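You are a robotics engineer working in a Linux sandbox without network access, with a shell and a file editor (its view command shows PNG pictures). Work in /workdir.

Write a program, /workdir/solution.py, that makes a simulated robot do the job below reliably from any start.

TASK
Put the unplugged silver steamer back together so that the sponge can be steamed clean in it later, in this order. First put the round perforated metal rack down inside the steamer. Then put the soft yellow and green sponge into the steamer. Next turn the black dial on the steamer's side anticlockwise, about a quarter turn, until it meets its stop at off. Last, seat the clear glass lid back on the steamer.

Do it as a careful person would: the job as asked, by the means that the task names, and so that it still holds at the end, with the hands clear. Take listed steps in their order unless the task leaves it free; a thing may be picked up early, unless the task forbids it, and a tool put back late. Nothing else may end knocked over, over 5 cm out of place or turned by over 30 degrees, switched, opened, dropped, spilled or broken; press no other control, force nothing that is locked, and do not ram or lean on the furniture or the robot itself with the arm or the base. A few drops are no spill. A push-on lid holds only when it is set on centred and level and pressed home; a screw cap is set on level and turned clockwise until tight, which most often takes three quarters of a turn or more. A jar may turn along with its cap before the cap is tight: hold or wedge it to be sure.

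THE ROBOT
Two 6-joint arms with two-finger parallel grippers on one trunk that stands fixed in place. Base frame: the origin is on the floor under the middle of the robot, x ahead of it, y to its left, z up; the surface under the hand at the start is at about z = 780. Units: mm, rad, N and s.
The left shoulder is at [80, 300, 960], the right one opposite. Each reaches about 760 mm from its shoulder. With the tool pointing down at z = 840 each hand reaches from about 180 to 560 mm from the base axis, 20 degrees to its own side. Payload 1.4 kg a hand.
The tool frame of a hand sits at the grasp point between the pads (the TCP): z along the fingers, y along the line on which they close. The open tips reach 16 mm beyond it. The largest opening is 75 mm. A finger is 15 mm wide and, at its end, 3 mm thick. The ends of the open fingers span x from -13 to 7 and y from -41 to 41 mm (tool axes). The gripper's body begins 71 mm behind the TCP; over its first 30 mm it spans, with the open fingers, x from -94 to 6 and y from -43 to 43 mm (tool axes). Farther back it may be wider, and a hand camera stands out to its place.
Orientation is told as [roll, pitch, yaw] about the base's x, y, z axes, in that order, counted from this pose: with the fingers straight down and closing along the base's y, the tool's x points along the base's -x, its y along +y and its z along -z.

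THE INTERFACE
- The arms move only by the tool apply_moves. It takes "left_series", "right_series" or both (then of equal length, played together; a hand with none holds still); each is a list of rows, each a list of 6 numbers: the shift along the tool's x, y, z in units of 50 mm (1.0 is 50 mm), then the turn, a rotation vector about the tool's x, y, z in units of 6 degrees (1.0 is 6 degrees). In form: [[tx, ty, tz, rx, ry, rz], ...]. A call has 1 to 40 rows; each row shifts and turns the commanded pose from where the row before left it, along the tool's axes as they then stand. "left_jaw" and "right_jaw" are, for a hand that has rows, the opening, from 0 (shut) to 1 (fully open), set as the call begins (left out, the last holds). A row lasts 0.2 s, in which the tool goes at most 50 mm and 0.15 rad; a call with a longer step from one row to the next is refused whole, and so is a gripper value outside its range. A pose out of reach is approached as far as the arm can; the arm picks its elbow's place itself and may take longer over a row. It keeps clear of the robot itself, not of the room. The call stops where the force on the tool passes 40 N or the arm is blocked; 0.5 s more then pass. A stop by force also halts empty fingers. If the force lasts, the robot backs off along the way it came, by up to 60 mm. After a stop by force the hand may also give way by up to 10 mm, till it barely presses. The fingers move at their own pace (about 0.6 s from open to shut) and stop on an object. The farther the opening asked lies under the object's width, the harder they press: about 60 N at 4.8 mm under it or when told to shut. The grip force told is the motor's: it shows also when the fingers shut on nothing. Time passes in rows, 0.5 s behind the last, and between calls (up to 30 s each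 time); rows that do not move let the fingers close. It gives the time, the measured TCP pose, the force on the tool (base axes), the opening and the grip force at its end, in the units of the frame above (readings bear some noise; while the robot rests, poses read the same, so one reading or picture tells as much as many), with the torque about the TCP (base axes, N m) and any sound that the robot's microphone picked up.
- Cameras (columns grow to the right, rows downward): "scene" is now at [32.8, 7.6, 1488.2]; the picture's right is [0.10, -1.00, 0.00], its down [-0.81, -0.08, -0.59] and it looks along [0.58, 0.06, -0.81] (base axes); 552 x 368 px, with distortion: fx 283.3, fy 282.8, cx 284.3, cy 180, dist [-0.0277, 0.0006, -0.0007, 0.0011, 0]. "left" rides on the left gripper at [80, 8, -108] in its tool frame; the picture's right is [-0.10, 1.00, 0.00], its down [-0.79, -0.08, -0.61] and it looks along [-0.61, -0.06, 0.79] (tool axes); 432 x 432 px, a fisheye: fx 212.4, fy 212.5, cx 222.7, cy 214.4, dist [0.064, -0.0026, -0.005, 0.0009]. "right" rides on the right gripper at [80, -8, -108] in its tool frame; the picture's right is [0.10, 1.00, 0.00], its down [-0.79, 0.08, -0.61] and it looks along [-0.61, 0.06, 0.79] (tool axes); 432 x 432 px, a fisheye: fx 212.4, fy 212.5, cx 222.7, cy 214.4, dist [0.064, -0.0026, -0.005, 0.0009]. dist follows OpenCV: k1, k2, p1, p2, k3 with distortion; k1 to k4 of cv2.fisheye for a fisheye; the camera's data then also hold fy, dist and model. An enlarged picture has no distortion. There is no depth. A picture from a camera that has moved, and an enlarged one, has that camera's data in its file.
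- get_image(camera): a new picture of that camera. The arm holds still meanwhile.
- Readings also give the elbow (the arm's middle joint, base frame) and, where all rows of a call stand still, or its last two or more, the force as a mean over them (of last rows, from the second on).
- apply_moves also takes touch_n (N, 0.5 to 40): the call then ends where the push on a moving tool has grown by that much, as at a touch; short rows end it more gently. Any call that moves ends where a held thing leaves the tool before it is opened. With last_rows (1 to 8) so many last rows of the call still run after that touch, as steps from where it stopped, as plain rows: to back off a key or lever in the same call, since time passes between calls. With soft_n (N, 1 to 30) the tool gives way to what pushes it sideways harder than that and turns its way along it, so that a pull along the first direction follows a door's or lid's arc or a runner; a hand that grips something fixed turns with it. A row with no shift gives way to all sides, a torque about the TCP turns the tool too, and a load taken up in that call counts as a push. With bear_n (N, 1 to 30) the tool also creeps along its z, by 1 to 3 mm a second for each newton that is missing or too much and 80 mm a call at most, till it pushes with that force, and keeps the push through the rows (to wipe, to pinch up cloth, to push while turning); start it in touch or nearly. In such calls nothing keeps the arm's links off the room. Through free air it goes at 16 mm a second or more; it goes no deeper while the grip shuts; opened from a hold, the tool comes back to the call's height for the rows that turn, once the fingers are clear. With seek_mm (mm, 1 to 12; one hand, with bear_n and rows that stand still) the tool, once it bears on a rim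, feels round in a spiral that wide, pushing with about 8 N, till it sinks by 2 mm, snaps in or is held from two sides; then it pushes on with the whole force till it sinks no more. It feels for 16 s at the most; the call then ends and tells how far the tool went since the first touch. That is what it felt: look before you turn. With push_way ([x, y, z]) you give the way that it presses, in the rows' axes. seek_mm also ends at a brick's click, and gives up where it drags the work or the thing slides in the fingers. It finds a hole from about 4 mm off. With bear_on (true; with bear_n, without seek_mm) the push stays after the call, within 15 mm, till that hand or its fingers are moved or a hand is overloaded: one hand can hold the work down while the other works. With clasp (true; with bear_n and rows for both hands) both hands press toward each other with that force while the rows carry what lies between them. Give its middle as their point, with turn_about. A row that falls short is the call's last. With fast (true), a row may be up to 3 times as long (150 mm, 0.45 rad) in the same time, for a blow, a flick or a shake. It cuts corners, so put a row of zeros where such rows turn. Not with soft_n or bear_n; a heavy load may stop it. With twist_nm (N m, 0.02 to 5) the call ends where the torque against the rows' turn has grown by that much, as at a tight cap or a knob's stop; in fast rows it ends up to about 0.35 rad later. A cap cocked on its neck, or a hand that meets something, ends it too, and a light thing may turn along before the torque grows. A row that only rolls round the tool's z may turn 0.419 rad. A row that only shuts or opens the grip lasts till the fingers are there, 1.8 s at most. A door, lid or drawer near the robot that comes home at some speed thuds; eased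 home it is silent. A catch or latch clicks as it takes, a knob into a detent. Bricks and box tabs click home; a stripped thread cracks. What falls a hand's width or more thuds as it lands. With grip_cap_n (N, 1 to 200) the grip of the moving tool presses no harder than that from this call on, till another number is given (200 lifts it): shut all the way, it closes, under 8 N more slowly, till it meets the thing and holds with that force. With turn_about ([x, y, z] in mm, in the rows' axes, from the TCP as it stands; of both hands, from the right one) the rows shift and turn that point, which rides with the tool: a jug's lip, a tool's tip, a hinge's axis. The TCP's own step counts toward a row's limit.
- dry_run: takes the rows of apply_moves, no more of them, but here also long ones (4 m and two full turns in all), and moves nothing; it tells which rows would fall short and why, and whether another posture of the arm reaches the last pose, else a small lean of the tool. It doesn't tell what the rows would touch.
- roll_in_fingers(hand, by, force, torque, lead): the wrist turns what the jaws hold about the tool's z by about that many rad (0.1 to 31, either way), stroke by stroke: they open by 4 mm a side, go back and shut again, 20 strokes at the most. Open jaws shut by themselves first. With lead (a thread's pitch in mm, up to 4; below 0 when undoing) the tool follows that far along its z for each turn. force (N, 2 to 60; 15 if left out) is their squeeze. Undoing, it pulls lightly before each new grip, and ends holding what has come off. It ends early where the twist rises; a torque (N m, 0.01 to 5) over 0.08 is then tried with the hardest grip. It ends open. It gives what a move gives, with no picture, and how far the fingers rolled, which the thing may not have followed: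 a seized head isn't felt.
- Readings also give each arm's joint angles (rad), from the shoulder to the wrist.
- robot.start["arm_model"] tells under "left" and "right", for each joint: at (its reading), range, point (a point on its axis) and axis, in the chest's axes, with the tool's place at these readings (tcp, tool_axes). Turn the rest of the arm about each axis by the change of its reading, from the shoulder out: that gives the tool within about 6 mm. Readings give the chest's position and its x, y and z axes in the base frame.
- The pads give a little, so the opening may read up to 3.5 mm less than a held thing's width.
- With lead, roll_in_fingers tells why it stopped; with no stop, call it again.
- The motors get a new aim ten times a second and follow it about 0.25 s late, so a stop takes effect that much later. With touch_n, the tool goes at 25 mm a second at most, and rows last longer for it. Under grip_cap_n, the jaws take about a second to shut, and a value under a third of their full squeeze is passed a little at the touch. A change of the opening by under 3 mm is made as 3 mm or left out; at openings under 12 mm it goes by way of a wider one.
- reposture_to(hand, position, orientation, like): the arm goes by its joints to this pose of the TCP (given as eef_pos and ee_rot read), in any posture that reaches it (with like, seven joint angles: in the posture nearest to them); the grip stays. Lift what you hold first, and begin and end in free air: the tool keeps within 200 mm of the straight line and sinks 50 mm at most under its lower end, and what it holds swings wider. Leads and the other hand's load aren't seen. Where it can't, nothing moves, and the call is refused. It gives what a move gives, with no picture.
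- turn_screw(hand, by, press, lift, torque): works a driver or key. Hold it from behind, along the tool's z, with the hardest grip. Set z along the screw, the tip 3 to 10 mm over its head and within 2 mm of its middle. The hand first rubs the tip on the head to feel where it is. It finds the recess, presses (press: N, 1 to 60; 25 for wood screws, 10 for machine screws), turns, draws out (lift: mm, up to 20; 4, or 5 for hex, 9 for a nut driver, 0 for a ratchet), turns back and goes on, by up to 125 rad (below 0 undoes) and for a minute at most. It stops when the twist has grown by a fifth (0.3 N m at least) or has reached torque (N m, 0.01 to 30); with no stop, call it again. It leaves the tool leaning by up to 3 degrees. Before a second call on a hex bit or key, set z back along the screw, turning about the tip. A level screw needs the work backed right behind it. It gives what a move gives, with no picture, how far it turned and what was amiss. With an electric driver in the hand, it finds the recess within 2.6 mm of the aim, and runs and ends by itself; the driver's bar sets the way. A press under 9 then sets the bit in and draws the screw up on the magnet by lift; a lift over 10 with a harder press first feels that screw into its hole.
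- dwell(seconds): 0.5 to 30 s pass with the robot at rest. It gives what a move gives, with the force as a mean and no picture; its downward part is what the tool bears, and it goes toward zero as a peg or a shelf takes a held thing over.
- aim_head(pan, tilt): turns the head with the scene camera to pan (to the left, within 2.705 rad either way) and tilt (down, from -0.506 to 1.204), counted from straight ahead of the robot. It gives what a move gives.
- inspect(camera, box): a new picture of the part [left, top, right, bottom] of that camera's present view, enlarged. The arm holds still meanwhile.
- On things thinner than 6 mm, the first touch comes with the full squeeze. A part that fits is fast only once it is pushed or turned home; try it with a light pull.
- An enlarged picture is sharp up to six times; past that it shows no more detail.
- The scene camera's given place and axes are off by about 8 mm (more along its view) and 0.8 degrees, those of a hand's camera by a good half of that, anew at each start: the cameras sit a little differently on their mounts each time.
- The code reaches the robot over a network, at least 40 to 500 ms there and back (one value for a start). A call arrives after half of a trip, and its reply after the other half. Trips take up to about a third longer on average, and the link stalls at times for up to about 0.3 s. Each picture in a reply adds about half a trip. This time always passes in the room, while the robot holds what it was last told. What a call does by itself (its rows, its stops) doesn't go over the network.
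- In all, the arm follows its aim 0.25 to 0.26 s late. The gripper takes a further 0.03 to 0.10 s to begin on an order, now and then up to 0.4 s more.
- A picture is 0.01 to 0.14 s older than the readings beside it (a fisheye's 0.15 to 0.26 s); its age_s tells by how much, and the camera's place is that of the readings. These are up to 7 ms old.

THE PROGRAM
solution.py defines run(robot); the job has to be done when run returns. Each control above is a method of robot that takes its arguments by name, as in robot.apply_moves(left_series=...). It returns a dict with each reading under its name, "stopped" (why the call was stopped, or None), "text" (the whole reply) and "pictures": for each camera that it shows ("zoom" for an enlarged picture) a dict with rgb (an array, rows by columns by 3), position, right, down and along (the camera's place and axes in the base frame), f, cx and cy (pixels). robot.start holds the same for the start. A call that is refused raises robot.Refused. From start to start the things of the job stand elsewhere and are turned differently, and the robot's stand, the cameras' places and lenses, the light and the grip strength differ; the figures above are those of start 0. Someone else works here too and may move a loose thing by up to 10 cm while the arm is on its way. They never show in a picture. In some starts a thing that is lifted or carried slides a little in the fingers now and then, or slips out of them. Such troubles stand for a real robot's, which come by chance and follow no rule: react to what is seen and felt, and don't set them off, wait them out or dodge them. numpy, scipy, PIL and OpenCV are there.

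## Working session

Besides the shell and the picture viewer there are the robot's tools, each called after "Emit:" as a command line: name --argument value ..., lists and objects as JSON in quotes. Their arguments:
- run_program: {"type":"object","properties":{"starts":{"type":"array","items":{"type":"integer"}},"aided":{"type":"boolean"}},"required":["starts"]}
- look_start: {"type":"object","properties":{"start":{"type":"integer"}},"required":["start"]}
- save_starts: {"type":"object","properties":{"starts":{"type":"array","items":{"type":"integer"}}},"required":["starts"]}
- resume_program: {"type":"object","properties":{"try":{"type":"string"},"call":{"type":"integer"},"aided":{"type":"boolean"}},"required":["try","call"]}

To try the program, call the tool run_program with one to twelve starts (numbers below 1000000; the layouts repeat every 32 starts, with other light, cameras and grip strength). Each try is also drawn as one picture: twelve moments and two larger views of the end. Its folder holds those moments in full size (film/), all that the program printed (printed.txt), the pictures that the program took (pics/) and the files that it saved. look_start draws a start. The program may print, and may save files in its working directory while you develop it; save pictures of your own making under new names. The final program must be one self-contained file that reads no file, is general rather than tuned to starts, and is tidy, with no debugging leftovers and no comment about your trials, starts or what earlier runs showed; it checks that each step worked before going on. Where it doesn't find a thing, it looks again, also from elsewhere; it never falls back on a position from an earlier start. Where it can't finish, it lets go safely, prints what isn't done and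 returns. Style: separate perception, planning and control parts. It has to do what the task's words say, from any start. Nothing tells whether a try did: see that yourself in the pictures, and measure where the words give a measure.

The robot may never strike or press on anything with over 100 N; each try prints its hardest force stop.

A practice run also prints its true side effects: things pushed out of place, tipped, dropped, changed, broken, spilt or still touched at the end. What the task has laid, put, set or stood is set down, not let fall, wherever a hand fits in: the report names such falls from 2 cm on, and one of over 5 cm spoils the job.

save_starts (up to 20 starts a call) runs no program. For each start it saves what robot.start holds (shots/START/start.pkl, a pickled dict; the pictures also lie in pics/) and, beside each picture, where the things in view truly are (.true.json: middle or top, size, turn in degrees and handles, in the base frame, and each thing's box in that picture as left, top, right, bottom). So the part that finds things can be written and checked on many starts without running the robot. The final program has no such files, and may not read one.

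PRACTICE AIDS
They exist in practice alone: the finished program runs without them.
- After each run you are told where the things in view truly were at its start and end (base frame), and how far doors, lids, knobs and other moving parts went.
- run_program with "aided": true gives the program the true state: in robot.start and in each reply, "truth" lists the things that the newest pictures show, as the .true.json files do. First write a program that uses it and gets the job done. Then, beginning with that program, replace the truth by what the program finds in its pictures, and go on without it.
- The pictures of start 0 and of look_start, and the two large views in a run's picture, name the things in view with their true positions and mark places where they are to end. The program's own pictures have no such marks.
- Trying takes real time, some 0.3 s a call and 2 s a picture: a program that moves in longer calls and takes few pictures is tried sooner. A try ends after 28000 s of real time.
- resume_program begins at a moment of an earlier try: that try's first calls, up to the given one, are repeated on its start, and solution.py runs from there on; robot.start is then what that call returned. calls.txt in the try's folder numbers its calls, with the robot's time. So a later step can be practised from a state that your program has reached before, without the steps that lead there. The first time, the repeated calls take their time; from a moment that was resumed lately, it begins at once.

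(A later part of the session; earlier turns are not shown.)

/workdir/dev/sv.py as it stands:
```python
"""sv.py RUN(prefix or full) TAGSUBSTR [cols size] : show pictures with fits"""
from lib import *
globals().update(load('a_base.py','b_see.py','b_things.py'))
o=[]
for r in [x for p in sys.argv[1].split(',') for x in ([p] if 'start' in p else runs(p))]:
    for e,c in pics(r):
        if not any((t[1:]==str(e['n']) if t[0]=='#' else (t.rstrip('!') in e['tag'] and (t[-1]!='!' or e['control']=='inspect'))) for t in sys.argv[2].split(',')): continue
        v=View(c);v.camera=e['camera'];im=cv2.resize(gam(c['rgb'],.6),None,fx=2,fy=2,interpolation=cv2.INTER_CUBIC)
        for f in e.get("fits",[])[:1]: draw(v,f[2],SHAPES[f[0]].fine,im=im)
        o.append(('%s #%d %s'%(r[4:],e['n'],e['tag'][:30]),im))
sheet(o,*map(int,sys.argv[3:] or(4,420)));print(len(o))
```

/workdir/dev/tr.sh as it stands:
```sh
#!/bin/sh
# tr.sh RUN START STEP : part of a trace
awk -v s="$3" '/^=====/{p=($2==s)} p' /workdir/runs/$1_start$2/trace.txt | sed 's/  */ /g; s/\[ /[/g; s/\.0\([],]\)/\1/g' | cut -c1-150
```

```bash
cd /workdir; cat src/x6.py; sed -n '278,284p;297,301p;316,319p' runs/029_start87/calls.txt | cut -c1-260; ls runs/029_start87; cat dev/lib.py
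```

```text
def run(robot):
    job=JOB[0]=Job(robot);job.prepare();S=job.find('steamer')
    hand=job.hands[0];job.pick_lid(hand);hand.arm.forget_bias()
    def show(tag):
        job.link.call('get_image',camera='left')
        say('X',tag,origin(hand.reading()).round(),'err',origin(hand.aim-hand.reading()).round(),'%.1f'%np.degrees(norm(turn_between(hand.aim,hand.reading()))),'q',np.degrees(hand.posture())[1:4].round(),'true',(np.array(TRUTH['lid']['centre'])-origin(hand.reading())).round())
    def sync():
        r=job.link.call('reposture_to',hand='left',position=list(np.add(hand.read('eef_pos'),[-30,0,30])),orientation=list(hand.read('ee_rot')),like=hand.read('joint angles'))
    hand.follow(hand.line(Z*(1000-origin(hand.tool())[2])),20.)
    for x in(560,640,700,730,760):
        P=Planner(hand.arm,{},45)
        q=P.posture(held(hand.load[1],level_goal(np.array([x,310,960.]))),hand.goal)[0]
        hand.sag=np.zeros(6)
        try:
            hand.follow([q],20.);show('at')
            for i in range(2): hand.follow(hand.line(Z*12),15.);show('up')
            hand.link.play({hand:np.zeros((10,6))});show('zero')
        except Trouble as e:
            show('STOP '+str(e)[19:70]);A=moved(hand.reading(),[-30,0,30]);sync();hand.restart();hand.aim=A;show('sync')
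    A=moved(hand.reading(),[-30,0,30]);sync();hand.restart();hand.aim=A;show('sync')
    hand.link.play({hand:np.zeros((3,6))});show('zero')
278 681.8 s inspect
279 684.1 s apply_moves
280 685.6 s apply_moves
281 687.2 s apply_moves
282 688.9 s apply_moves
283 692.3 s apply_moves
284 701.1 s apply_moves
297 730.4 s apply_moves
298 730.6 s inspect
299 733.2 s apply_moves
300 736.8 s apply_moves
301 745.8 s apply_moves
316 777.6 s apply_moves
317 779.0 s apply_moves
318 781.3 s apply_moves
319 784.9 s apply_moves
calls.txt
film
film.png
log.pkl
pics
printed.txt
solution.py
trace.txt
import sys,pickle,json,glob,os,numpy as np,cv2
def load(*parts):
    g={};exec(compile(''.join(open('/workdir/src/'+p).read() for p in parts),'src','exec'),g);return g
def pic(run,n):
    f=[f for f in glob.glob(f'/workdir/runs/{run}/pics/{n:03d}_*.png')][0]
    c=json.load(open(f[:-4]+'.json'));c['rgb']=cv2.imread(f)[...,::-1].copy();return c
def log(run): return pickle.load(open(f'/workdir/runs/{run}/log.pkl','rb'))
def start(s): return pickle.load(open(f'/workdir/shots/{s%32}/start.pkl','rb'))
def runs(p): return sorted((os.path.basename(r) for r in glob.glob(f'/workdir/runs/{p}_start*')),key=lambda r:int(r.split('start')[1]))
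def sheet(ims,cols,size,out='/workdir/dev/v.png'):
    o=[]
    for t,i in ims:
        k=size/max(i.shape[:2]);i=cv2.resize(np.ascontiguousarray(i),None,fx=k,fy=k,interpolation=cv2.INTER_AREA if k<1 else cv2.INTER_CUBIC);cv2.putText(i,t,(3,12),0,.42,(255,255,0));o.append(i)
    H=max(i.shape[0] for i in o);W=max(i.shape[1] for i in o);S=np.zeros((H*((len(o)+cols-1)//cols),W*cols,3),'uint8')
    for k,i in enumerate(o): S[H*(k//cols):H*(k//cols)+i.shape[0],W*(k%cols):W*(k%cols)+i.shape[1]]=i
    cv2.imwrite(out,S[...,::-1])
def gam(i,g=.7): return (255*(i/255)**g).astype('uint8')
np.set_printoptions(precision=1,suppress=True,linewidth=200)
def pics(run,*tags):
    fs=[f for f in sorted(glob.glob(f'/workdir/runs/{run}/pics/*.png')) if not os.path.basename(f).startswith('000_')]
    out=[]
    for e,f in zip(log(run),fs):
        if tags and e['tag'] not in tags: continue
        c=json.load(open(f[:-4]+'.json'));c['rgb']=cv2.imread(f)[...,::-1].copy();out.append((e,c))
    return out
def draw(view,T,outline,col=(255,255,0),im=None,k=2):
    if im is None: im=cv2.resize(gam(np.array(view.data['rgb'])),None,fx=k,fy=k,interpolation=cv2.INTER_CUBIC)
    P=outline[:,0]@T[:3,:3].T+T[:3,3]
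    for u,v in view.project(P):
        if abs(u)<3000 and abs(v)<3000: cv2.circle(im,(int((u+.5)*k-.5),int((v+.5)*k-.5)),1,col,-1)
    return im
def truth(s,name):
    t={}
    for c in('left','right','scene'):
        for x in json.load(open(f'/workdir/shots/{s%32}/pics/000_{c}.true.json'))['things']: t[x['name']]=x
    return t[{'rack':'steaming rack','steamer':'food steamer','sponge':'sponge','dial':'food steamer heat dial','lid':'food steamer lid'}[name]]
```

```bash
cd /workdir; for r in 026 027 028; do echo == $r; cat runs/${r}_start55/printed.txt | cut -c1-200 | head -50; done
```

```text
== 026
Traceback (most recent call last):
  File "solution.py", line 1840, in run
    hand.follow(hand.line(Z*12),15.);show('up')
    ~~~~~~~~~~~^^^^^^^^^^^^^^^^^^^^^
  File "solution.py", line 1782, in follow
    try: _follow(self,path,*a,**k)
         ~~~~~~~^^^^^^^^^^^^^^^^^^
  File "solution.py", line 987, in follow
    self.link.play({self: self.rows_along(path, pace)}, jaw, **options)
    ~~~~~~~~~~~~~~^^^^^^^^^^^^^^^^^^^^^^^^^^^^^^^^^^^^^^^^^^^^^^^^^^^^^
  File "solution.py", line 925, in play
    raise Trouble(f"a move fell short: {reply['stopped'] or 'out of reach'}")
<run_path>.Trouble: a move fell short: stopped in row 5 (left hand): the arm was blocked; the commanded pose is now the measured one

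During handling of the above exception, another exception occurred:

Traceback (most recent call last):
  File "solution.py", line 1844, in run
    say('X',e);show('stop');hand.link.play({hand:np.zeros((3,6))});show('zero rows')
                            ~~~~~~~~~~~~~~^^^^^^^^^^^^^^^^^^^^^^^^
  File "solution.py", line 925, in play
    raise Trouble(f"a move fell short: {reply['stopped'] or 'out of reach'}")
<run_path>.Trouble: a move fell short: stopped in row 3 (left hand): the arm was blocked; the commanded pose is now the measured one
== 027
== 028
```

```bash
cd /workdir; for r in 026 027 028; do echo == $r; grep '^X' runs/${r}_start55/trace.txt | sed 's/  */ /g' | cut -c1-170 | head -50; done; grep -h "blocked" runs/02[1-9]*/trace.txt | grep '!!' | cut -c1-60 | head -40
```

```text
== 026
X at aim [ 440.3 198.3 1215.1] err [ 6. -2.2 26.8] 5.5 q [ 20.5 -3.2 74.3 54.1 105.3 8. ] dq [ 0.1 -0.7 -2. -3. 0.2 -0.4] F [-2.1, 2.1, -8.3] true-read [ 3.7 10.5 -50.3]
X up aim [ 440.2 198.4 1226.8] err [ 5.6 -0.5 25.5] 5.7 q [ 20.7 -1.8 69.9 56.5 105.3 8. ] dq [-0. -1. -1.2 -3.5 0.3 -0.5] F [-1.2, 0.8, -8.7] true-read [ 4.4 11.1 -50.3]
X up aim [ 440.1 198.5 1238.4] err [ 5.7 -0.7 24.7] 5.5 q [ 20.7 -0.9 66.2 58.3 105.4 7.7] dq [-0. -0.7 -1.3 -3.5 0.2 -0.4] F [-1.1, 1.4, -6.1] true-read [ 4.6 10.8 -50.7
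X up aim [ 440.1 198.6 1250.1] err [ 4.9 -0.5 25.7] 5.6 q [ 20.7 0.4 62.3 60.2 105.4 7.5] dq [ 0. -0.8 -1.3 -3.5 0.2 -0.4] F [-1.9, 1.0, -8.0] true-read [ 4.8 9.9 -50.4]
X up aim [ 440. 198.7 1261.6] err [ 4.6 0.2 28.1] 5.9 q [ 20.9 1.5 59.1 61.7 105.4 7.2] dq [-0.2 -0.6 -2.1 -3.2 0.2 -0.3] F [-1.1, 1.7, -7.8] true-read [ 5.6 10.5 -51.5]
X up aim [ 439.9 198.8 1273.1] err [ 3.5 0.2 27.7] 6.1 q [ 20.8 3.3 54.3 63.9 105.2 7. ] dq [-0. -1. -1.5 -3.6 0.5 -0.3] F [0.0, 0.0, -4.5] true-read [ 6.6 9.4 -51.4]
X down aim [ 437. 199.9 1264.9] err [ 3.1 1.1 30.7] 7.3 q [ 20.9 1.8 58.2 62.7 105.4 7.3] dq [-0.2 -1.9 -0.3 -4.9 0.3 0.1] F [3.3, -1.1, 1.2] true-read [ 5.1 10.2 -51.2]
X down aim [ 437.2 199.9 1253.2] err [ 3.4 0.1 28.5] 6.5 q [ 20.6 0. 62.8 60.1 105.2 7.6] dq [-0. -1.5 -0.8 -4.2 0.5 0.1] F [2.7, -1.2, -0.4] true-read [ 5.2 9.2 -51.7]
X down aim [ 437.4 200.1 1241.5] err [ 3.8 1.5 29.5] 6.4 q [ 20.8 -1.4 67.2 57.8 105.2 8. ] dq [-0.2 -1.4 -1.2 -3.8 0.5 -0.1] F [1.3, -0.7, -3.4] true-read [ 4.4 9.4 -51.
X at aim [ 536.3 59.9 1211.5] err [ 3. -3. 29.7] 5.8 q [26.8 30.2 34.6 57.2 90.3 -0.5] dq [-0.1 -1.4 -0.6 -3.7 -0.6 -0.5] F [-5.1, 2.7, -8.8] true-read [ 5.7 14.1 -52.8]
X up aim [ 532.9 61.6 1233.7] err [ 0.4 -1.6 40.3] 7.6 q [26.8 29.5 34.3 56.4 90.4 -0.8] dq [-0.1 -2.5 -0.3 -4.7 -0.7 -0.2] F [5.7, -2.7, 1.6] true-read [ 6.5 12.8 -54.4]
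X up aim [ 532.1 62. 1244.9] err [-0.3 -0.9 41.2] 7.5 q [26.8 28.3 35.1 54.7 90.3 -0.9] dq [-0.1 -2.1 -1.1 -4.3 -0.6 -0.1] F [-1.7, 0.4, -6.2] true-read [ 8.6 12.1 -54.7]
X up aim [ 531.4 62.4 1256.1] err [ 0.3 -1. 38.9] 7.2 q [26.8 27.4 34.9 53.6 90.2 -0.9] dq [-0.1 -1.9 -0.9 -4.4 -0.5 -0.1] F [-3.2, 0.2, -7.7] true-read [ 9.9 11.6 -55.2]
X a move fell short: stopped in row 5 (left hand): the arm was blocked; the commanded pose is now the measured one
X stop aim [ 525.3 65.3 1193.7] err [0. 0. 0.1] 0.0 q [26.8 27.7 36.5 56.6 89.9 -0.8] dq [0. 0. 0. 0. 0.1 0. ] F [-0.5, 1.2, -3.9] true-read [ 5.7 12.7 -52.6]
X zero rows aim [ 525.3 65.3 1193.7] err [-0.1 0.1 0.2] 0.0 q [26.8 27.7 36.5 56.6 89.9 -0.8] dq [0. 0. 0. 0. 0.1 0. ] F [-1.0, 0.3, -4.5] true-read [ 5.6 12.8 -52.5]
X at aim [ 584.4 26.5 1205.4] err [-7.9 -0.1 19.5] 3.1 q [27.4 39.3 28.2 43.8 90.4 -1. ] dq [ 0.2 -4.6 5.8 -4.3 -0.3 0.5] F [-1.0, 1.7, -6.6] true-read [ 11.7 12.4 -61.9]
X up aim [ 579.8 29. 1226.6] err [-7.6 1.1 24.2] 3.9 q [27.5 37.2 29.4 42.4 90.5 -0.9] dq [ 0.1 -4.2 4.6 -4.1 -0.5 0.4] F [0.7, -0.4, -5.9] true-read [ 14.6 11.1 -61.4]
X up aim [ 578.9 29.4 1237.8] err [-7.5 1.3 23.1] 3.7 q [27.5 36.4 29.5 41.1 90.4 -0.9] dq [ 0.1 -4. 4.5 -4. -0.4 0.4] F [7.4, -3.8, 1.8] true-read [ 16.6 9.9 -61.7]
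X a move fell short: stopped in row 5 (left hand): the arm was blocked; the commanded pose is now the measured one
X stop aim [ 580.7 31.3 1191.5] err [0. 0.1 0.2] 0.1 q [27.4 36.2 31.4 44.4 90.3 -0.7] dq [ 0. 0. -0.1 0. 0. 0. ] F [1.3, -1.0, -1.7] true-read [ 12.3 10.8 -58.3]
== 027
X at read [ 435.1 198.4 1161. ] err [ 4.4 -0.1 23.7] 4.9 q [-2.1 79.7 52.3] F [-2.6, 1.1, -7.0] t 51.4
X zero3 read [ 435.1 198.3 1161. ] err [ 4.4 -0. 23.7] 4.9 q [-2.1 79.7 52.3] F [-1.4, 2.0, -7.9] t 52.5
X zero10 read [ 435.2 198.2 1161.2] err [ 4.3 0.1 23.5] 4.9 q [-2. 79.6 52.3] F [-2.5, 1.8, -7.5] t 55.1
X up read [ 435.1 197.8 1172. ] err [ 4.4 0.5 22.7] 4.7 q [-1. 76. 54.7] F [-2.5, 3.1, -9.0] t 55.9
X zero3 read [ 435.1 197.8 1172.1] err [ 4.4 0.5 22.6] 4.7 q [-1. 76. 54.7] F [-1.8, 1.6, -7.6] t 57.1
X up read [ 434.8 197.9 1182.4] err [ 4.7 0.4 22.3] 4.7 q [ 0.3 71.9 57.5] F [-2.7, 3.0, -10.0] t 57.9
X zero3 read [ 434.9 198. 1182.4] err [ 4.6 0.3 22.3] 4.7 q [ 0.3 71.9 57.5] F [-1.6, 2.4, -7.7] t 59.1
X up read [ 435.9 197.5 1193.4] err [ 3.6 0.8 21.3] 4.6 q [ 2. 67.4 60.2] F [-2.8, 2.4, -9.0] t 59.9
X zero3 read [ 435.9 197.4 1193.5] err [ 3.6 0.9 21.2] 4.6 q [ 2. 67.4 60.2] F [-2.6, 2.1, -8.6] t 61.1
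X at read [ 515.2 99.7 1156.8] err [ 5.5 -2.2 28.8] 5.8 q [19.8 55.6 50.4] F [-3.8, 3.6, -7.8] t 64.3
X zero3 read [ 515.2 99.7 1156.9] err [ 5.5 -2.2 28.7] 5.8 q [19.8 55.7 50.4] F [-0.2, 0.1, -3.8] t 65.5
X zero10 read [ 515.2 99.7 1156.8] err [ 5.5 -2.2 28.8] 5.8 q [19.8 55.7 50.4] F [0.4, -0.5, -3.9] t 68.1
X up read [ 514.6 99.8 1169.9] err [ 6.1 -2.3 25.7] 5.1 q [20.9 51.1 53.1] F [-8.8, 6.3, -13.3] t 68.8
X zero3 read [ 514.6 99.9 1170.2] err [ 6.1 -2.4 25.4] 5.1 q [20.9 51.1 53.1] F [-4.9, 3.2, -8.7] t 70.0
X up read [ 516. 99.3 1179.9] err [ 4.7 -1.8 25.7] 5.1 q [23.6 44.5 57.1] F [-7.0, 4.8, -13.3] t 70.8
X zero3 read [ 515.9 99.2 1180.2] err [ 4.8 -1.7 25.4] 5.1 q [23.6 44.5 57.1] F [-4.1, 3.5, -8.9] t 72.0
X up read [ 515.8 98.9 1189.4] err [ 4.9 -1.4 26.2] 5.1 q [26.3 37.5 61.3] F [-7.5, 5.2, -12.2] t 72.8
X zero3 read [ 515.7 99. 1189.6] err [ 5. -1.5 26. ] 5.0 q [26.3 37.5 61.3] F [-3.2, 3.7, -9.5] t 74.0
X at read [ 554.7 63.6 1150.6] err [ 6.1 -1.4 32.6] 6.2 q [33.9 35.3 55.1] F [-8.3, 3.8, -12.2] t 76.6
X zero3 read [ 554.7 63.7 1150.9] err [ 6.1 -1.5 32.3] 6.2 q [33.8 35.3 55.1] F [-4.6, 1.2, -7.9] t 77.8
X zero10 read [ 554.8 63.7 1151. ] err [ 6. -1.5 32.2] 6.2 q [33.8 35.3 55.1] F [-4.0, 1.8, -7.2] t 80.4
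X up read [ 555.2 63.8 1172.4] err [ 5.6 -1.6 20.8] 4.2 q [37.7 24. 60.5] F [-7.4, 3.5, -8.9] t 81.2
X zero3 read [ 555.8 63.3 1165. ] err [ 5. -1.1 28.2] 5.2 q [38.1 24.5 60.7] F [-7.0, 2.7, -10.5] t 82.4
X up BLOCK stopped in row 1 ( read [ 556.3 62. 1119.9] err [-0.5 1.3 45.1] 7.2 q [41.1 26. 63.3] F [8.6, -5.4, 3.3] t 83.4
X clock: 83.4
X zero3 read [ 557.2 61.8 1127.8] err [-1.4 1.5 37.2] 5.8 q [40.7 25.7 62.7] F [8.7, -4.9, 4.0] t 84.6
X up BLOCK stopped in row 1 ( read [ 556. 60.6 1133.2] err [ 1.2 1.2 -5.4] 1.8 q [39.4 27.2 61.5] F [-2.8, 0.1, -4.8] t 85.9
X zero3 read [ 555. 61. 1120.7] err [2.2 0.8 7.1] 1.8 q [39.7 28.6 61.7] F [10.1, -6.1, 5.2] t 87.1
X at read [ 577. 42.5 1140.1] err [ 6.5 -1.1 41. ] 6.9 q [35.6 38.4 46.5] F [-6.2, 3.4, -9.9] t 90.0
X zero3 read [ 577.3 43.3 1140.6] err [ 6.2 -1.9 40.5] 6.9 q [35.6 38.4 46.4] F [-0.8, -0.7, -7.3] t 91.2
X zero10 read [ 577.3 43.3 1140.9] err [ 6.2 -1.9 40.2] 6.8 q [35.5 38.4 46.4] F [0.3, 0.2, -5.8] t 93.8
X up read [ 573.1 45.4 1178.7] err [10.4 -4. 12.4] 3.1 q [36.9 29. 50.7] F [-8.8, 5.0, -11.5] t 94.6
X zero3 read [ 574. 45. 1167.5] err [ 9.5 -3.6 23.6] 4.9 q [37.9 28.7 51.8] F [-7.5, 3.7, -10.3] t 95.8
X up BLOCK stopped in row 1 ( read [ 575.8 43. 1126.8] err [-1.8 2. 40.7] 6.2 q [41.6 27.8 55.2] F [-7.6, 3.9, -9.9] t 97.3
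X zero3 read [ 575.2 44.1 1121.2] err [-1.2 0.9 46.3] 7.2 q [41.7 28.4 55.5] F [10.8, -4.6, 5.8] t 98.5
X up BLOCK stopped in row 1 ( read [ 573.7 45.3 1131.9] err [ 1.5 -1.2 -10.7] 1.3 q [41. 27.9 55.5] F [-3.8, 1.2, -6.1] t 100.1
X zero3 read [ 571.6 45.2 1117.8] err [ 3.6 -1.1 3.4] 1.2 q [41.5 28.9 56.3] F [10.4, -5.7, 5.0] t 101.3
X a move fell short: stopped in row 10 (left hand): the arm was blocked; the commanded pose is now the measured one
X stop read [ 583.1 34.6 1116.9] err [0. 0. 0.] 0.0 q [38.5 37.7 46.4] F [-3.8, 1.8, -5.7] t 104.5
X zero3 read [ 583.1 34.5 1116.9] err [0. 0.1 0. ] 0.0 q [38.5 37.7 46.4] F [-2.9, 1.4, -5.3] t 105.7
X zero10 read [ 583.1 34.5 1116.9] err [0. 0.1 0. ] 0.0 q [38.5 37.7 46.4] F [-3.2, 1.5, -5.2] t 108.3
X up read [ 585.1 33.3 1135.4] err [-2. 1.3 -8.5] 1.9 q [40.5 30.9 49.2] F [-10.6, 5.6, -10.1] t 109.1
X zero3 read [ 583.2 34.4 1130.3] err [-0.1 0.2 -3.4] 0.8 q [40.7 30.8 50.2] F [-9.4, 5.5, -10.2] t 110.3
X up BLOCK stopped in row 1 ( read [ 586. 33.8 1121.4] err [-2.8 0.6 8.9] 1.5 q [43.3 27.4 52.5] F [-10.3, 5.7, -11.9] t 111.6
X zero3 read [ 586. 33.8 1121.5] err [-2.8 0.6 8.8] 1.5 q [43.3 27.4 52.5] F [-11.8, 5.7, -12.1] t 112.8
X up BLOCK stopped in row 1 ( read [ 587.5 32.9 1119.4] err [-1.5 0.9 2.1] 0.1 q [43.5 27.6 52. ] F [-10.9, 5.2, -8.2] t 113.7
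X zero3 read [ 588.4 32.4 1121.4] err [-2.4 1.4 0.1] 0.3 q [44.3 25.8 52.8] F [8.5, -4.1, 5.3] t 114.9
== 028
X at [549. 311. 989.] err [13. 2. 28.] 5.2 q [ 14. 102. 11.] true [ 2. 2. -47.]
X up [547. 311. 995.] err [12. 2. 39.] 6.9 q [ 14. 100. 14.] true [ 2. 2. -48.]
X up [ 548. 311. 1006.] err [10. 2. 40.] 6.8 q [14. 98. 16.] true [ 3. 2. -48.]
X zero [ 548. 311. 1007.] err [10. 2. 40.] 6.6 q [14. 98. 16.] true [ 3. 2. -48.]
X at [628. 310. 985.] err [14. 3. 31.] 5.7 q [30. 81. 15.] true [ 2. 1. -48.]
X up [628. 310. 994.] err [11. 3. 40.] 6.8 q [30. 78. 18.] true [ 2. 1. -48.]
X up [ 627. 311. 1001.] err [11. 3. 46.] 7.4 q [30. 77. 19.] true [ 2. 1. -50.]
X zero [ 628. 311. 1002.] err [11. 3. 46.] 7.4 q [30. 77. 19.] true [ 2. 1. -50.]
X at [686. 311. 979.] err [13. 3. 34.] 5.7 q [44. 59. 21.] true [ -0. -0. -49.]
X up [688. 312. 996.] err [12. 2. 34.] 6.1 q [44. 56. 24.] true [ 0. -0. -50.]
X up [ 688. 312. 1001.] err [11. 2. 43.] 6.9 q [44. 54. 26.] true [ -0. 0. -51.]
X zero [ 688. 312. 1001.] err [11. 2. 43.] 6.9 q [44. 54. 26.] true [ -0. 0. -51.]
X at [718. 312. 979.] err [11. 1. 35.] 5.8 q [55. 40. 29.] true [ -7. -0. -53.]
X up [719. 313. 986.] err [11. 1. 41.] 6.6 q [55. 38. 31.] true [-10. -1. -54.]
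X up [ 719. 313. 1006.] err [ 9. 1. 33.] 5.7 q [55. 35. 32.] true [-10. -1. -55.]
X zero [ 720. 313. 1006.] err [ 9. 1. 33.] 5.7 q [55. 35. 32.] true [-10. 0. -55.]
X at [742. 313. 970.] err [11. 1. 43.] 6.9 q [60. 34. 27.] true [-13. -1. -57.]
X up [742. 312. 976.] err [ 9. 2. 60.] 8.5 q [60. 34. 26.] true [-12. -0. -59.]
X STOP stopped in row 5 (left hand): the arm was blocked; [729. 312. 956.] err [0. 0. 0.] 0.0 q [60. 35. 30.] true [-15. -1. -53.]
X sync [684. 312. 938.] err [14. 0. 48.] 8.0 q [52. 50. 32.] true [ 6. -1. -18.]
X sync [642. 312. 934.] err [12. 0. 33.] 5.9 q [45. 59. 35.] true [ 8. -2. -12.]
X zero [642. 311. 933.] err [12. 1. 35.] 6.0 q [45. 60. 34.] true [-10. -2. -42.]
   !! 172 stopped in row 2 (left hand): the arm was blocked;
   !! 30 stopped in row 8 (left hand): the arm was blocked; 
   !! 63 stopped in row 8 (left hand): the arm was blocked; 
   !! 282 stopped in row 7 (left hand): the arm was blocked;
   !! 291 stopped in row 6 (left hand): the arm was blocked;
   !! 300 stopped in row 6 (left hand): the arm was blocked;
   !! 310 stopped in row 6 (left hand): the arm was blocked;
   !! 319 stopped in row 6 (left hand): the arm was blocked;
   !! 335 stopped in row 7 (left hand): the arm was blocked;
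   !! 210 stopped in row 6 (right hand): the arm was blocked
   !! 67 stopped in row 5 (left hand): the arm was blocked; 
   !! 83 stopped in row 5 (left hand): the arm was blocked; 
   !! 86 stopped in row 3 (left hand): the arm was blocked; 
   !! 30 stopped in row 10 (left hand): the arm was blocked;
   !! 62 stopped in row 5 (left hand): the arm was blocked; 
   !! 237 stopped in row 5 (left hand): the arm was blocked;
   !! 222 stopped in row 4 (left hand): the arm was blocked;
   !! 282 stopped in row 2 (left hand): the arm was blocked;
   !! 299 stopped in row 4 (left hand): the arm was blocked;
   !! 318 stopped in row 5 (left hand): the arm was blocked;
```

```bash
cd /workdir/dev; ./tr.sh 029 33 put_sponge | head -48
```

```text
===== put_sponge
 79 fit steamer measure<find 0.49 [420.7 -41.4 1019.7] yaw -99 tilt 0.9 high 57 off [1. 1. -0.] [1. -0. -9.]
 81 fit sponge measure<find 0.77 [312.9 -413. 795. ] yaw 1 tilt 0.9 high -135 off [1. 1. -1.] [-1. 1. 1.]
 plan_sponge_entry 10 [358.7 -57.5 915.1] yaw 15 tilt 12.1 high -169
 plan_sponge_entry 9 [399.4 -59.3 932.6] yaw 33 tilt 30.4 high 24
 plan_sponge_entry 5 [400.7 -50.1 925.9] yaw 19 tilt 29.7 high 20
 82 r go<pick_sponge [338 -411 884][-177 86 -178] lag [2 -2 1] 0.6 sag [0 0 0 0 0 0] F [-2 0 0] op 74.6
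 84 fit sponge sight<pick_sponge 0.48 [294.8 -405.8 812.5] yaw 1 tilt 1.5 high -1 off [-18. 7. 17.] [-0. -1. 0.]
 85 r pick_sponge<put_sponge [340 -411 842][-178 86 -179] lag [0 -2 1] 0.5 sag [0 0 0 0 0 0] F [4 -2 2] op 74.6
 86 fit sponge sight<pick_sponge 0.63 [321.7 -415.3 778.2] yaw 1 tilt 3.0 high 163 off [9. -2. -18.] [1. 3. -0.]
 87 r pick_sponge<put_sponge [341 -411 839][-175 86 -177] lag [-1 -2 -1] 0.4 sag [0 0 0 0 0 0] F [-4 2 1] op 74.6
 88 r pick_sponge<put_sponge [340 -410 806][-178 86 -179] lag [0 -2 -1] 0.4 sag [0 0 0 0 0 0] F [0 -1 1] op 74.6
 TRUE sponge c [305, -409, 796]
 89 r jaw grip<pick_sponge [340 -410 805][-178 86 -179] op 33.8
 TRUE sponge c [305, -409, 838]
 90 r lift<pick_sponge [340 -411 849][-176 86 -177] lag [0 -2 1] 0.4 sag [0 0 0 0 0 0] F [0 0 -2] op 33.8
 TRUE sponge c [305, -412, 874]
 91 r lift<pick_sponge [340 -414 885][-176 86 -177] lag [0 1 0] 0.2 sag [0 0 0 0 0 0] F [0 1 -2] op 33.8
 plan_sponge_entry 5 [400.7 -50.1 925.9] yaw 19 tilt 29.7 high 20
 TRUE sponge c [397, -49, 1113]
 92 r go<lower_sponge [416 -57 1128][27 59 30] lag [2 0 -2] 0.6 sag [0 0 0 0 0 0] F [-6 -5 -7] op 33.8
 94 fit steamer sight<check_steamer 0.17 [418.9 -50.9 1001.7] yaw -99 tilt 4.3 high 85 off [-2. -10. -18.] [4. -0. 0.]
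PRINT put_sponge: the right hand does not see the steamer where it was
 TRUE sponge c [220, -617, 990]
 95 r go<rest [234 -626 1012][-62 60 0] lag [0 -1 -2] 0.5 sag [0 0 0 0 0 0] F [4 -4 2] op 33.8
 97 fit steamer measure<find 0.48 [420.6 -41.4 1019.8] yaw -99 tilt 0.8 high 58 off [1. 1. -0.] [1. -0. -9.]
 plan_sponge_entry 5 [400.6 -50.1 925.9] yaw 19 tilt 29.7 high 20
 TRUE sponge c [399, -48, 1110]
 98 r go<lower_sponge [417 -57 1126][26 59 29] lag [0 0 0] 0.4 sag [0 0 0 0 0 0] F [-1 -1 -1] op 33.8
 100 fit steamer sight<check_steamer 0.18 [411.3 -42.2 1014.1] yaw -98 tilt 4.3 high -158 off [-9. -1. -6.] [-2. 4. 1.]
PRINT put_sponge: the right hand does not see the steamer where it was
 TRUE sponge c [219, -618, 990]
 101 r go<rest [233 -626 1011][-62 60 0] lag [1 0 -1] 0.6 sag [0 0 0 0 0 0] F [3 -4 2] op 33.8
 103 fit steamer measure<find 0.49 [420.7 -41.4 1019.7] yaw -99 tilt 0.8 high 58 off [1. 1. -0.] [1. -0. -9.]
 plan_sponge_entry 5 [400.7 -50.1 925.9] yaw 19 tilt 29.7 high 20
 TRUE sponge c [400, -51, 1112]
 104 r go<lower_sponge [418 -60 1128][26 59 30] lag [-1 3 -1] 0.2 sag [0 0 0 0 0 0] F [1 0 2] op 33.8
 106 fit steamer sight<check_steamer 0.19 [408. -44.5 1013.6] yaw -96 tilt 1.6 high 158 off [-13. -3. -6.] [1. 1. 3.]
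PRINT put_sponge: the right hand does not see the steamer where it was
 TRUE sponge c [219, -619, 991]
 107 r go<rest [233 -627 1012][-62 60 -1] lag [1 0 -2] 0.6 sag [0 0 0 0 0 0] F [1 1 -1] op 33.8
 109 fit steamer measure<find 0.48 [420.7 -41.4 1019.7] yaw -99 tilt 0.8 high 57 off [1. 1. -0.] [1. -0. -9.]
 plan_sponge_entry 5 [400.6 -50.1 925.9] yaw 19 tilt 29.7 high 20
 TRUE sponge c [400, -51, 1112]
 110 r go<lower_sponge [418 -59 1128][26 59 29] lag [0 2 -2] 0.2 sag [0 0 0 0 0 0] F [-4 -3 -4] op 33.8
 TRUE sponge c [400, -50, 1112]
 112 fit steamer sight<check_steamer 0.19 [409.2 -44.5 1014.1] yaw -93 tilt 2.8 high 180 off [-11. -3. -6.] [0. 3. 6.]
PRINT put_sponge: the right hand does not see the steamer where it was
```

```bash
cd /workdir/dev; ./tr.sh 029 66 put_rack | grep -v "both\|TRUE dial\|PLUG" | sed -n '20,135p'
```

```text
 37 l jaw let_go<release_rim [503 88 1009][-1 41 1] op 51.8
 38 l leave<release_rim [452 86 1087][-1 41 1] lag [-1 2 3] 0.3 sag [0 0 0 0 0 0] F [1 1 -3] op 51.8
 39 r jaw let_go<release_rim [503 -105 1011][0 42 1] op 52.4
 40 r leave<release_rim [451 -104 1090][0 42 0] lag [0 -1 3] 0.3 sag [0 0 0 0 0 0] F [-2 -3 -4] op 52.4
 41 l go<rest [233 624 1009][62 60 0] lag [1 2 1] 0.4 sag [0 0 0 0 0 0] F [2 1 0] op 51.8
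 42 r go<rest [233 -626 1008][-62 60 0] lag [0 -1 2] 0.5 sag [0 0 0 0 0 0] F [3 -2 1] op 52.4
 44 fit steamer measure<find 0.56 [503.5 -9.9 1021.8] yaw -174 tilt 0.4 high 66 off [-1. 2. 2.] [0. 0. -84.]
 46 fit rack measure<find 0.95 [637.3 -275.9 840. ] yaw 28 tilt 0.0 high -167 off [-5. 0. 0.] [0. 0. 28.]
 47 r go<stand_off_rack [536 -343 907][18 6 90] lag [0 -1 3] 0.2 sag [0 0 0 0 0 0] F [1 0 1] op 40.4
 49 fit rack sight<stand_off_rack 0.41 [645.8 -276.9 849. ] yaw -92 tilt 4.7 high -46 off [9. -1. 9.] [-3. -3. 1.]
 50 r stand_off_rack<pick_rack [537 -343 840][18 7 90] lag [-1 -1 0] 0.2 sag [0 0 0 0 0 0] F [-3 0 3] op 40.4
 legs_shown 0.52 yaw 28
 legs_shown 0.15 yaw 88
 54 r pick_rack<put_rack [601 -323 842][18 6 90] lag [0 -1 -2] 0.2 sag [0 0 0 0 0 0] F [-4 1 2] op 40.4
 TRUE rack c [651, -279, 814] y -110.0 t 5
 55 r pick_rack<put_rack [602 -323 850][17 5 90] lag [-1 0 -1] 0.8 sag [0 0 0 0 0 0] F [3 -1 -2] op 2.5
 56 r jaw grip<pick_rack [601 -323 849][17 5 90] op 2.5
 TRUE rack c [646, -278, 841] y -110.0 t 8
 57 r lift<pick_rack [599 -322 879][18 7 92] lag [2 -1 14] 2.8 sag [0 0 0 0 0 0] F [2 -1 -4] op 2.5
 TRUE rack c [648, -277, 891] y -109.0 t 6
 58 r lift<pick_rack [600 -323 928][18 5 90] lag [1 -1 0] 0.5 sag [0 -1 0 -1 0 0] F [4 -1 -4] op 2.5
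 plan_rack_entry 3 [501.9 -6.2 911.1] yaw 13 tilt 71.2 high -57 hold [34.4 0. 49.1]
 TRUE rack c [516, -38, 1113] y -56.0 t 70
 59 r go<lower_rack [497 -34 1186][45 33 23] lag [-2 2 -2] 0.8 sag [0 -1 0 -1 0 0] F [-1 -1 -1] op 2.5
 61 fit rack measure<weigh 0.67 [485.1 -12.4 1123.6] yaw -15 tilt 69.8 high -60 off [-20. -5. -10.] [-1. 4. -1.]
 plan_rack_entry 41 [479.2 -13.4 916.3] yaw 27 tilt 83.5 high -56 hold [36.5 0.3 48.2]
PRINT put_rack: the right hand does not reach into the steamer
 TRUE rack c [213, -623, 946] y -67.0 t 89
 62 r go<rest [234 -630 1014][-62 59 0] lag [-1 4 -4] 1.4 sag [0 -1 0 -1 0 0] F [1 0 -1] op 2.5
 TRUE rack c [212, -623, 946] y -67.0 t 89
 64 fit steamer measure<find 0.56 [503.6 -9.9 1021.7] yaw -174 tilt 0.4 high 62 off [-0. 2. 2.] [0. 0. -84.]
 plan_rack_entry 3 [501.9 -6.6 911.4] yaw 16 tilt 71.7 high -56 hold [36.5 0.3 48.2]
 TRUE rack c [515, -38, 1118] y -57.0 t 71
 65 r go<lower_rack [494 -35 1190][47 32 20] lag [2 3 -4] 0.8 sag [0 -1 0 -1 0 0] F [-9 -5 -10] op 2.5
 TRUE rack c [518, -36, 1115] y -56.0 t 72
 67 r settle<lower_rack [497 -32 1188][47 32 20] lag [0 0 -2] 0.6 sag [0 0 -1 -1 0 0] F [2 0 2] op 2.5
 68 fit rack measure<weigh 0.71 [485.3 -11.4 1124.7] yaw -11 tilt 71.5 high -56 off [-18. -4. -9.] [0. 0. 0.]
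 plan_rack_entry 37 [474.5 -4.2 914.7] yaw 9 tilt 78.2 high -71 hold [36.7 0.4 48.1]
 TRUE rack c [501, -32, 1126] y -71.0 t 80
 69 r lower_rack<put_rack [459 -21 1190][29 33 12] lag [0 0 1] 0.3 sag [0 0 -1 -1 0 0] F [5 3 4] op 2.5
 70 fit rack measure<weigh 0.40 [473.7 -4. 1131.7] yaw -10 tilt 79.5 high -70 off [-0. 0. -2.] [-1. -0. 1.]
PRINT put_rack: the rack is not to be seen in the fingers
 TRUE rack c [215, -623, 944] y -67.0 t 88
 71 r go<rest [237 -630 1011][-61 59 0] lag [-4 3 -1] 1.3 sag [0 0 -1 -1 0 0] F [2 -2 1] op 2.5
 73 fit steamer measure<find 0.56 [503.5 -9.8 1021.7] yaw -174 tilt 0.4 high 65 off [-0. 2. 2.] [0. 0. -84.]
 plan_rack_entry 3 [502.2 -6.7 911.1] yaw 15 tilt 71.2 high -58 hold [36.7 0.4 48.1]
 TRUE rack c [517, -35, 1114] y -55.0 t 71
 74 r go<lower_rack [497 -31 1187][47 32 21] lag [-1 -1 -1] 0.4 sag [0 0 -1 -1 0 0] F [-8 -4 -8] op 2.5
 TRUE rack c [517, -35, 1114] y -56.0 t 71
 76 fit rack measure<weigh 0.68 [485.5 -10. 1123.9] yaw -12 tilt 71.1 high -57 off [-17. -4. -9.] [-0. -0. -0.]
 plan_rack_entry 37 [474.8 -2.8 914.9] yaw 6 tilt 78.5 high -74 hold [36.7 0.4 48.1]
 TRUE rack c [500, -30, 1126] y -75.0 t 80
 77 r lower_rack<put_rack [459 -18 1189][26 33 12] lag [0 -2 2] 0.8 sag [0 0 -1 -1 0 0] F [1 0 -2] op 2.5
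 78 fit rack measure<weigh 0.36 [474.3 -1.1 1130.9] yaw -13 tilt 79.7 high -72 off [0. 0. -2.] [-1. -1. 1.]
PRINT put_rack: the rack is not to be seen in the fingers
 TRUE rack c [216, -624, 945] y -68.0 t 88
 79 r go<rest [238 -631 1012][-61 59 0] lag [-4 4 -3] 1.2 sag [0 0 -1 -1 0 0] F [5 -5 3] op 2.5
 TRUE rack c [215, -624, 944] y -68.0 t 88
 81 fit steamer measure<find 0.56 [503.5 -9.8 1021.8] yaw -174 tilt 0.4 high 64 off [-1. 2. 2.] [0. 0. -84.]
 plan_rack_entry 3 [502. -6.6 911.2] yaw 14 tilt 71.3 high -58 hold [36.7 0.4 48.1]
 TRUE rack c [516, -35, 1115] y -57.0 t 71
 82 r go<lower_rack [496 -31 1188][46 32 21] lag [0 -1 -2] 0.6 sag [0 0 -1 -1 0 0] F [-3 -2 -2] op 2.5
 84 fit rack measure<weigh 0.68 [485.1 -10.2 1124.5] yaw -13 tilt 71.2 high -58 off [-17. -5. -9.] [-0. 0. -0.]
 plan_rack_entry 37 [474.4 -4.4 914.7] yaw 9 tilt 78.3 high -70 hold [36.7 0.4 48.1]
 TRUE rack c [501, -32, 1136] y -75.0 t 79
 85 r lower_rack<put_rack [459 -23 1199][30 32 13] lag [1 1 -8] 0.9 sag [0 0 -1 -1 0 0] F [-4 -3 -7] op 2.5
 TRUE rack c [500, -32, 1122] y -66.0 t 79
 86 r settle<lower_rack [460 -22 1185][29 34 12] lag [0 -1 6] 0.9 sag [0 0 0 -1 0 0] F [1 -1 0] op 2.5
 TRUE rack c [501, -30, 1132] y -74.0 t 79
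 87 r settle<lower_rack [460 -22 1195][29 32 13] lag [0 0 -5] 0.7 sag [0 0 0 -1 0 0] F [5 3 6] op 2.5
 TRUE rack c [500, -31, 1121] y -65.0 t 79
 88 r settle<lower_rack [461 -22 1184][29 34 13] lag [-1 -1 7] 1.1 sag [0 0 0 -1 0 0] F [-4 -2 -7] op 2.5
 89 fit rack measure<weigh 0.40 [472.1 -2.7 1126.7] yaw -9 tilt 79.3 high -69 off [-2. 2. -0.] [-1. -0. 1.]
PRINT put_rack: the rack is not to be seen in the fingers
 TRUE rack c [214, -621, 939] y -67.0 t 88
 90 r go<rest [237 -629 1006][-61 60 0] lag [-3 2 3] 0.6 sag [0 0 0 -1 0 0] F [3 -2 -2] op 2.5
 92 fit steamer measure<find 0.56 [503.7 -9.9 1021.6] yaw -174 tilt 0.3 high 60 off [-0. 2. 2.] [0. 0. -84.]
 plan_rack_entry 3 [501.4 -6.9 911.4] yaw 15 tilt 71.8 high -57 hold [36.7 0.4 48.1]
 TRUE rack c [517, -37, 1107] y -53.0 t 72
 93 r go<lower_rack [498 -32 1181][46 33 21] lag [-2 0 5] 0.8 sag [0 0 0 -1 0 0] F [1 1 0] op 2.5
 TRUE rack c [516, -34, 1111] y -54.0 t 72
 95 r settle<lower_rack [496 -30 1185][47 33 20] lag [-1 -2 1] 0.1 sag [0 0 0 -1 0 0] F [8 3 5] op 2.5
 TRUE rack c [516, -35, 1111] y -54.0 t 72
 96 fit rack measure<weigh 0.68 [484.2 -9.8 1120.4] yaw -11 tilt 71.6 high -57 off [-18. -5. -10.] [-0. 0. 0.]
 plan_rack_entry 41 [479.4 -13.4 916.3] yaw 27 tilt 83.5 high -56 hold [37.3 0.5 47.8]
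PRINT put_rack: the right hand does not reach into the steamer
 TRUE rack c [213, -620, 942] y -67.0 t 88
 97 r go<rest [235 -628 1010][-62 59 0] lag [-2 1 0] 0.8 sag [0 0 0 -1 0 0] F [3 -3 0] op 2.5
 99 fit steamer measure<find 0.56 [503.2 -9.9 1022. ] yaw -174 tilt 0.4 high 74 off [-1. 2. 2.] [0. 0. -84.]
 plan_rack_entry 3 [501.3 -6.9 911.4] yaw 18 tilt 71.7 high -54 hold [37.3 0.5 47.8]
 TRUE rack c [516, -33, 1114] y -54.0 t 71
 100 r go<lower_rack [495 -31 1188][49 32 20] lag [1 -2 -1] 0.2 sag [0 0 0 -1 0 0] F [-1 -2 -3] op 2.5
 102 fit rack measure<weigh 0.72 [482.9 -9.4 1124.4] yaw -10 tilt 71.3 high -54 off [-17. -4. -8.] [0. 0. 0.]
 plan_rack_entry 3 [502.7 -6.6 911.5] yaw 9 tilt 71.9 high -63 hold [37.3 0.5 47.8]
 TRUE rack c [535, -31, 1118] y -68.0 t 73
 103 r lower_rack<put_rack [494 -30 1184][40 30 19] lag [-2 -2 2] 0.3 sag [0 0 0 -1 0 0] F [-5 -3 -7] op 2.5
 104 fit rack measure<weigh 0.57 [505.1 -4.7 1127.2] yaw -19 tilt 72.5 high -62 off [1. 0. -2.] [-1. -0. 0.]
 plan_rack_entry 3 [501.9 -6.5 911.8] yaw 12 tilt 72.7 high -59 hold [37.3 0.5 47.8]
 TRUE rack c [532, -29, 1127] y -69.0 t 72
 105 r lower_rack<put_rack [492 -32 1189][42 29 19] lag [0 0 -3] 0.6 sag [0 0 0 -1 0 0] F [-10 -3 -10] op 2.5
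 TRUE rack c [529, -31, 1080] y -46.0 t 72
 106 r lower<lower_rack [497 -30 1144][45 36 20] lag [1 0 4] 0.8 sag [0 0 0 -1 0 0] F [4 2 3] op 2.5
 TRUE rack c [532, -31, 1026] y -27.0 t 72
 107 r lower<lower_rack [506 -26 1089][49 42 23] lag [-1 0 0] 0.4 sag [0 0 0 -1 0 0] F [-4 -1 -3] op 2.5
 TRUE rack c [532, -31, 972] y -13.0 t 72
 108 r lower<lower_rack [512 -22 1034][53 48 26] lag [-1 0 -5] 0.9 sag [0 -1 0 -1 0 0] F [-6 -3 -4] op 2.5
 TRUE rack c [533, -32, 909] y -4.0 t 72
 109 r lower<lower_rack [518 -17 970][58 54 30] lag [-1 -2 -1] 0.6 sag [0 0 0 -1 0 0] F [3 2 2] op 2.5
 TRUE rack c [531, -33, 903] y -3.0 t 72
 110 r lower_rack<put_rack [519 -19 963][59 54 31] lag [-1 0 -1] 0.4 sag [0 0 0 0 0 0] F [-10 -2 -2] op 2.5
 TRUE rack c [534, -35, 900] y -5.0 t 69
 111 r jaw let_go<lower_rack [519 -18 963][59 54 31] op 14.5
 TRUE rack c [536, -37, 898] y -8.0 t 67
 112 r jaw lower_rack<put_rack [519 -18 962][59 54 31] op 27.5
 TRUE rack c [537, -39, 885] y -34.0 t 56
 113 r leave<lower_rack [492 -32 1193][42 28 19] lag [0 0 -7] 1.3 sag [0 0 0 0 0 0] F [7 3 6] op 27.5
```

```bash
cd /workdir/dev; python sv.py 029_start33 '#93,#94,#100' 3 520; grep -h "fit steamer sight" ../runs/02[59]*/trace.txt | awk '{print $5}' | sort | tr '\n' ' '; echo; for r in ../runs/02[59]*; do ./tr.sh $(basename $r | cut -c1-3) $(basename $r | cut -c10-) put_sponge | grep -A3 "go<lower_sponge" | grep "fit" | head -3 | cut -c1-110 | tr '\n' '|'; echo; done
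```

```text
3
0.17 0.18 0.18 0.19 0.19 0.19 0.29 0.29 0.31 0.32 0.32 0.34 0.34 0.35 0.36 0.38 0.38 0.39 0.41 0.41 0.41 0.42 0.42 0.42 0.42 0.43 0.43 0.43 0.43 0.44 0.44 0.44 0.44 0.44 0.44 0.45 0.45 0.45 0.45 0.45 0.45 0.46 0.46 0.46 0.46 0.46 0.46 0.46 0.47 0.47 0.47 0.47 0.47 0.47 0.47 0.47 0.47 0.47 0.47 0.48 0.48 0.48 0.48 0.48 0.48 0.48 0.48 0.48 0.49 0.49 0.49 0.49 0.49 0.49 0.49 0.50 0.50 0.50 0.50 0.50 0.50 0.50 0.50 0.50 0.50 0.50 0.50 0.51 0.51 0.51 0.51 0.51 0.51 0.52 0.52 0.52 0.52 0.53 0.53 0.54 0.54 0.54 0.54 0.54 0.54 0.54 0.55 0.55 0.55 0.55 0.55 0.56 0.56 0.56 0.56 0.57 0.57 0.57 0.57 0.57 0.57 0.58 0.58 0.58 0.58 0.58 0.58 0.58 0.58 0.59 0.59 0.59 0.59 0.59 0.59 0.60 0.60 0.60 0.60 0.60 0.60 0.60 0.60 0.62 0.62 0.62 0.62 0.62 0.63 0.63 0.63 0.63 0.63 0.63 0.65 0.65 0.65 0.66 0.67 0.67 0.68 0.68 0.69 
 115 fit steamer sight<check_steamer 0.45 [505.2 -7.1 1014.3] yaw -95 tilt 2.2 high 178 off [15. -7. -6.] [0. | 116 fit sponge lower_sponge<put_sponge 0.52 [453.1 -14.2 1109.7] yaw 115 tilt 32.8 high 34 off [2. -1. 4.] [-|
 130 fit steamer sight<check_steamer 0.31 [501.3 16. 1033.2] yaw -174 tilt 5.8 high -8 off [-2. 19. 13.] [-1. | 142 fit steamer sight<check_steamer 0.49 [501.7 3.8 1012.4] yaw -171 tilt 2.7 high 173 off [-1. 6. -8.] [0. 3|
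 117 fit steamer sight<check_steamer 0.52 [494.8 -5.2 1019.6] yaw -176 tilt 2.0 high 58 off [3. -3. -0.] [2. -| 118 fit sponge lower_sponge<put_sponge 0.53 [468.7 -19.9 1106.9] yaw 115 tilt 40.6 high 32 off [2. -1. 1.] [2| 127 fit steamer sight<check_steamer 0.50 [493.8 1.3 1023.5] yaw -177 tilt 3.0 high -103 off [3. 4. 4.] [-3. 1|
 133 fit steamer sight<check_steamer 0.50 [496.4 6.2 1040.3] yaw -178 tilt 4.8 high 18 off [14. 6. 20.] [1. -5| 143 fit steamer sight<check_steamer 0.50 [476.1 6. 1019.8] yaw -179 tilt 2.2 high -124 off [-6. 6. -0.] [-2. |
 155 fit steamer sight<check_steamer 0.51 [486.7 3.4 1019. ] yaw 179 tilt 3.1 high -78 off [-1. 3. -1.] [-3. -|
 186 fit steamer sight<check_steamer 0.34 [490.9 -3.8 1008.5] yaw 176 tilt 4.1 high -139 off [-4. -5. -12.] [-|
 135 fit steamer sight<check_steamer 0.32 [484.1 22.5 1026.9] yaw -179 tilt 2.0 high -67 off [-3. 3. 7.] [-2. | 136 fit sponge lower_sponge<put_sponge 0.46 [458.8 -3.9 1100.1] yaw -56 tilt 33.4 high 27 off [-6. -2. 3.] [2| 146 fit steamer sight<check_steamer 0.48 [486.7 22.6 1021.1] yaw 179 tilt 1.7 high 5 off [-0. 3. 1.] [0. -2. |
 114 fit steamer sight<check_steamer 0.35 [506.1 -1.8 1028. ] yaw -174 tilt 2.2 high -42 off [6. 5. 8.] [-1. -| 115 fit sponge lower_sponge<put_sponge 0.48 [461.1 -23.7 1095.5] yaw -61 tilt 37.3 high 21 off [-6. -0. 3.] [| 126 fit steamer sight<check_steamer 0.50 [502.6 -0.4 1020.7] yaw -177 tilt 1.3 high -35 off [2. 6. 1.] [-1. -|
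 94 fit steamer sight<check_steamer 0.17 [418.9 -50.9 1001.7] yaw -99 tilt 4.3 high 85 off [-2. -10. -18.] [4.| 100 fit steamer sight<check_steamer 0.18 [411.3 -42.2 1014.1] yaw -98 tilt 4.3 high -158 off [-9. -1. -6.] [-| 106 fit steamer sight<check_steamer 0.19 [408. -44.5 1013.6] yaw -96 tilt 1.6 high 158 off [-13. -3. -6.] [1.|
 84 fit steamer sight<check_steamer 0.47 [501.2 -0.7 1019.1] yaw 179 tilt 2.5 high 95 off [0. -9. -1.] [2. 0. | 85 fit sponge lower_sponge<put_sponge 0.53 [483.1 3.5 1108.2] yaw 121 tilt 38.0 high 40 off [-1. -0. 1.] [1. | 96 fit steamer sight<check_steamer 0.54 [503. 9.7 1021.5] yaw 179 tilt 2.2 high -115 off [2. 1. 2.] [-2. 1. -|
 81 fit steamer sight<check_steamer 0.29 [487.6 65.5 1036.1] yaw -104 tilt 4.2 high 22 off [2. 12. 16.] [2. -4|
 86 fit steamer sight<check_steamer 0.38 [462.9 -64.8 1008.7] yaw 179 tilt 4.9 high -156 off [-7. -3. -11.] [-| 87 fit sponge lower_sponge<put_sponge 0.55 [439.6 -69.7 1114.7] yaw -27 tilt 43.6 high 27 off [-5. -1. 1.] [5|
 83 fit steamer sight<check_steamer 0.34 [525.7 -27.1 1017.6] yaw -112 tilt 2.6 high 135 off [2. -10. -2.] [2.| 84 fit sponge lower_sponge<put_sponge 0.48 [497.2 -15.4 1103.1] yaw 121 tilt 37.6 high 40 off [-0. 5. -5.] [2| 94 fit steamer sight<check_steamer 0.44 [524.9 -19.3 1021.9] yaw -111 tilt 1.5 high -4 off [1. -2. 2.] [-0. -|
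 147 fit steamer sight<check_steamer 0.29 [520.8 -2.7 1034.2] yaw -176 tilt 7.8 high -5 off [17. 7. 14.] [-1. | 158 fit steamer sight<check_steamer 0.49 [504.6 -3.2 1010.9] yaw -170 tilt 4.9 high 166 off [1. 7. -9.] [1. 5|
 134 fit steamer sight<check_steamer 0.50 [494.4 -18.1 1025.9] yaw -171 tilt 3.3 high -60 off [3. -2. 6.] [-3.|
 157 fit steamer sight<check_steamer 0.32 [493.3 -5.9 1008.8] yaw 177 tilt 3.7 high -108 off [1. -4. -11.] [-4| 168 fit steamer sight<check_steamer 0.51 [502.5 -1.5 1027.4] yaw 177 tilt 1.6 high -66 off [10. 0. 7.] [-1. -|
```

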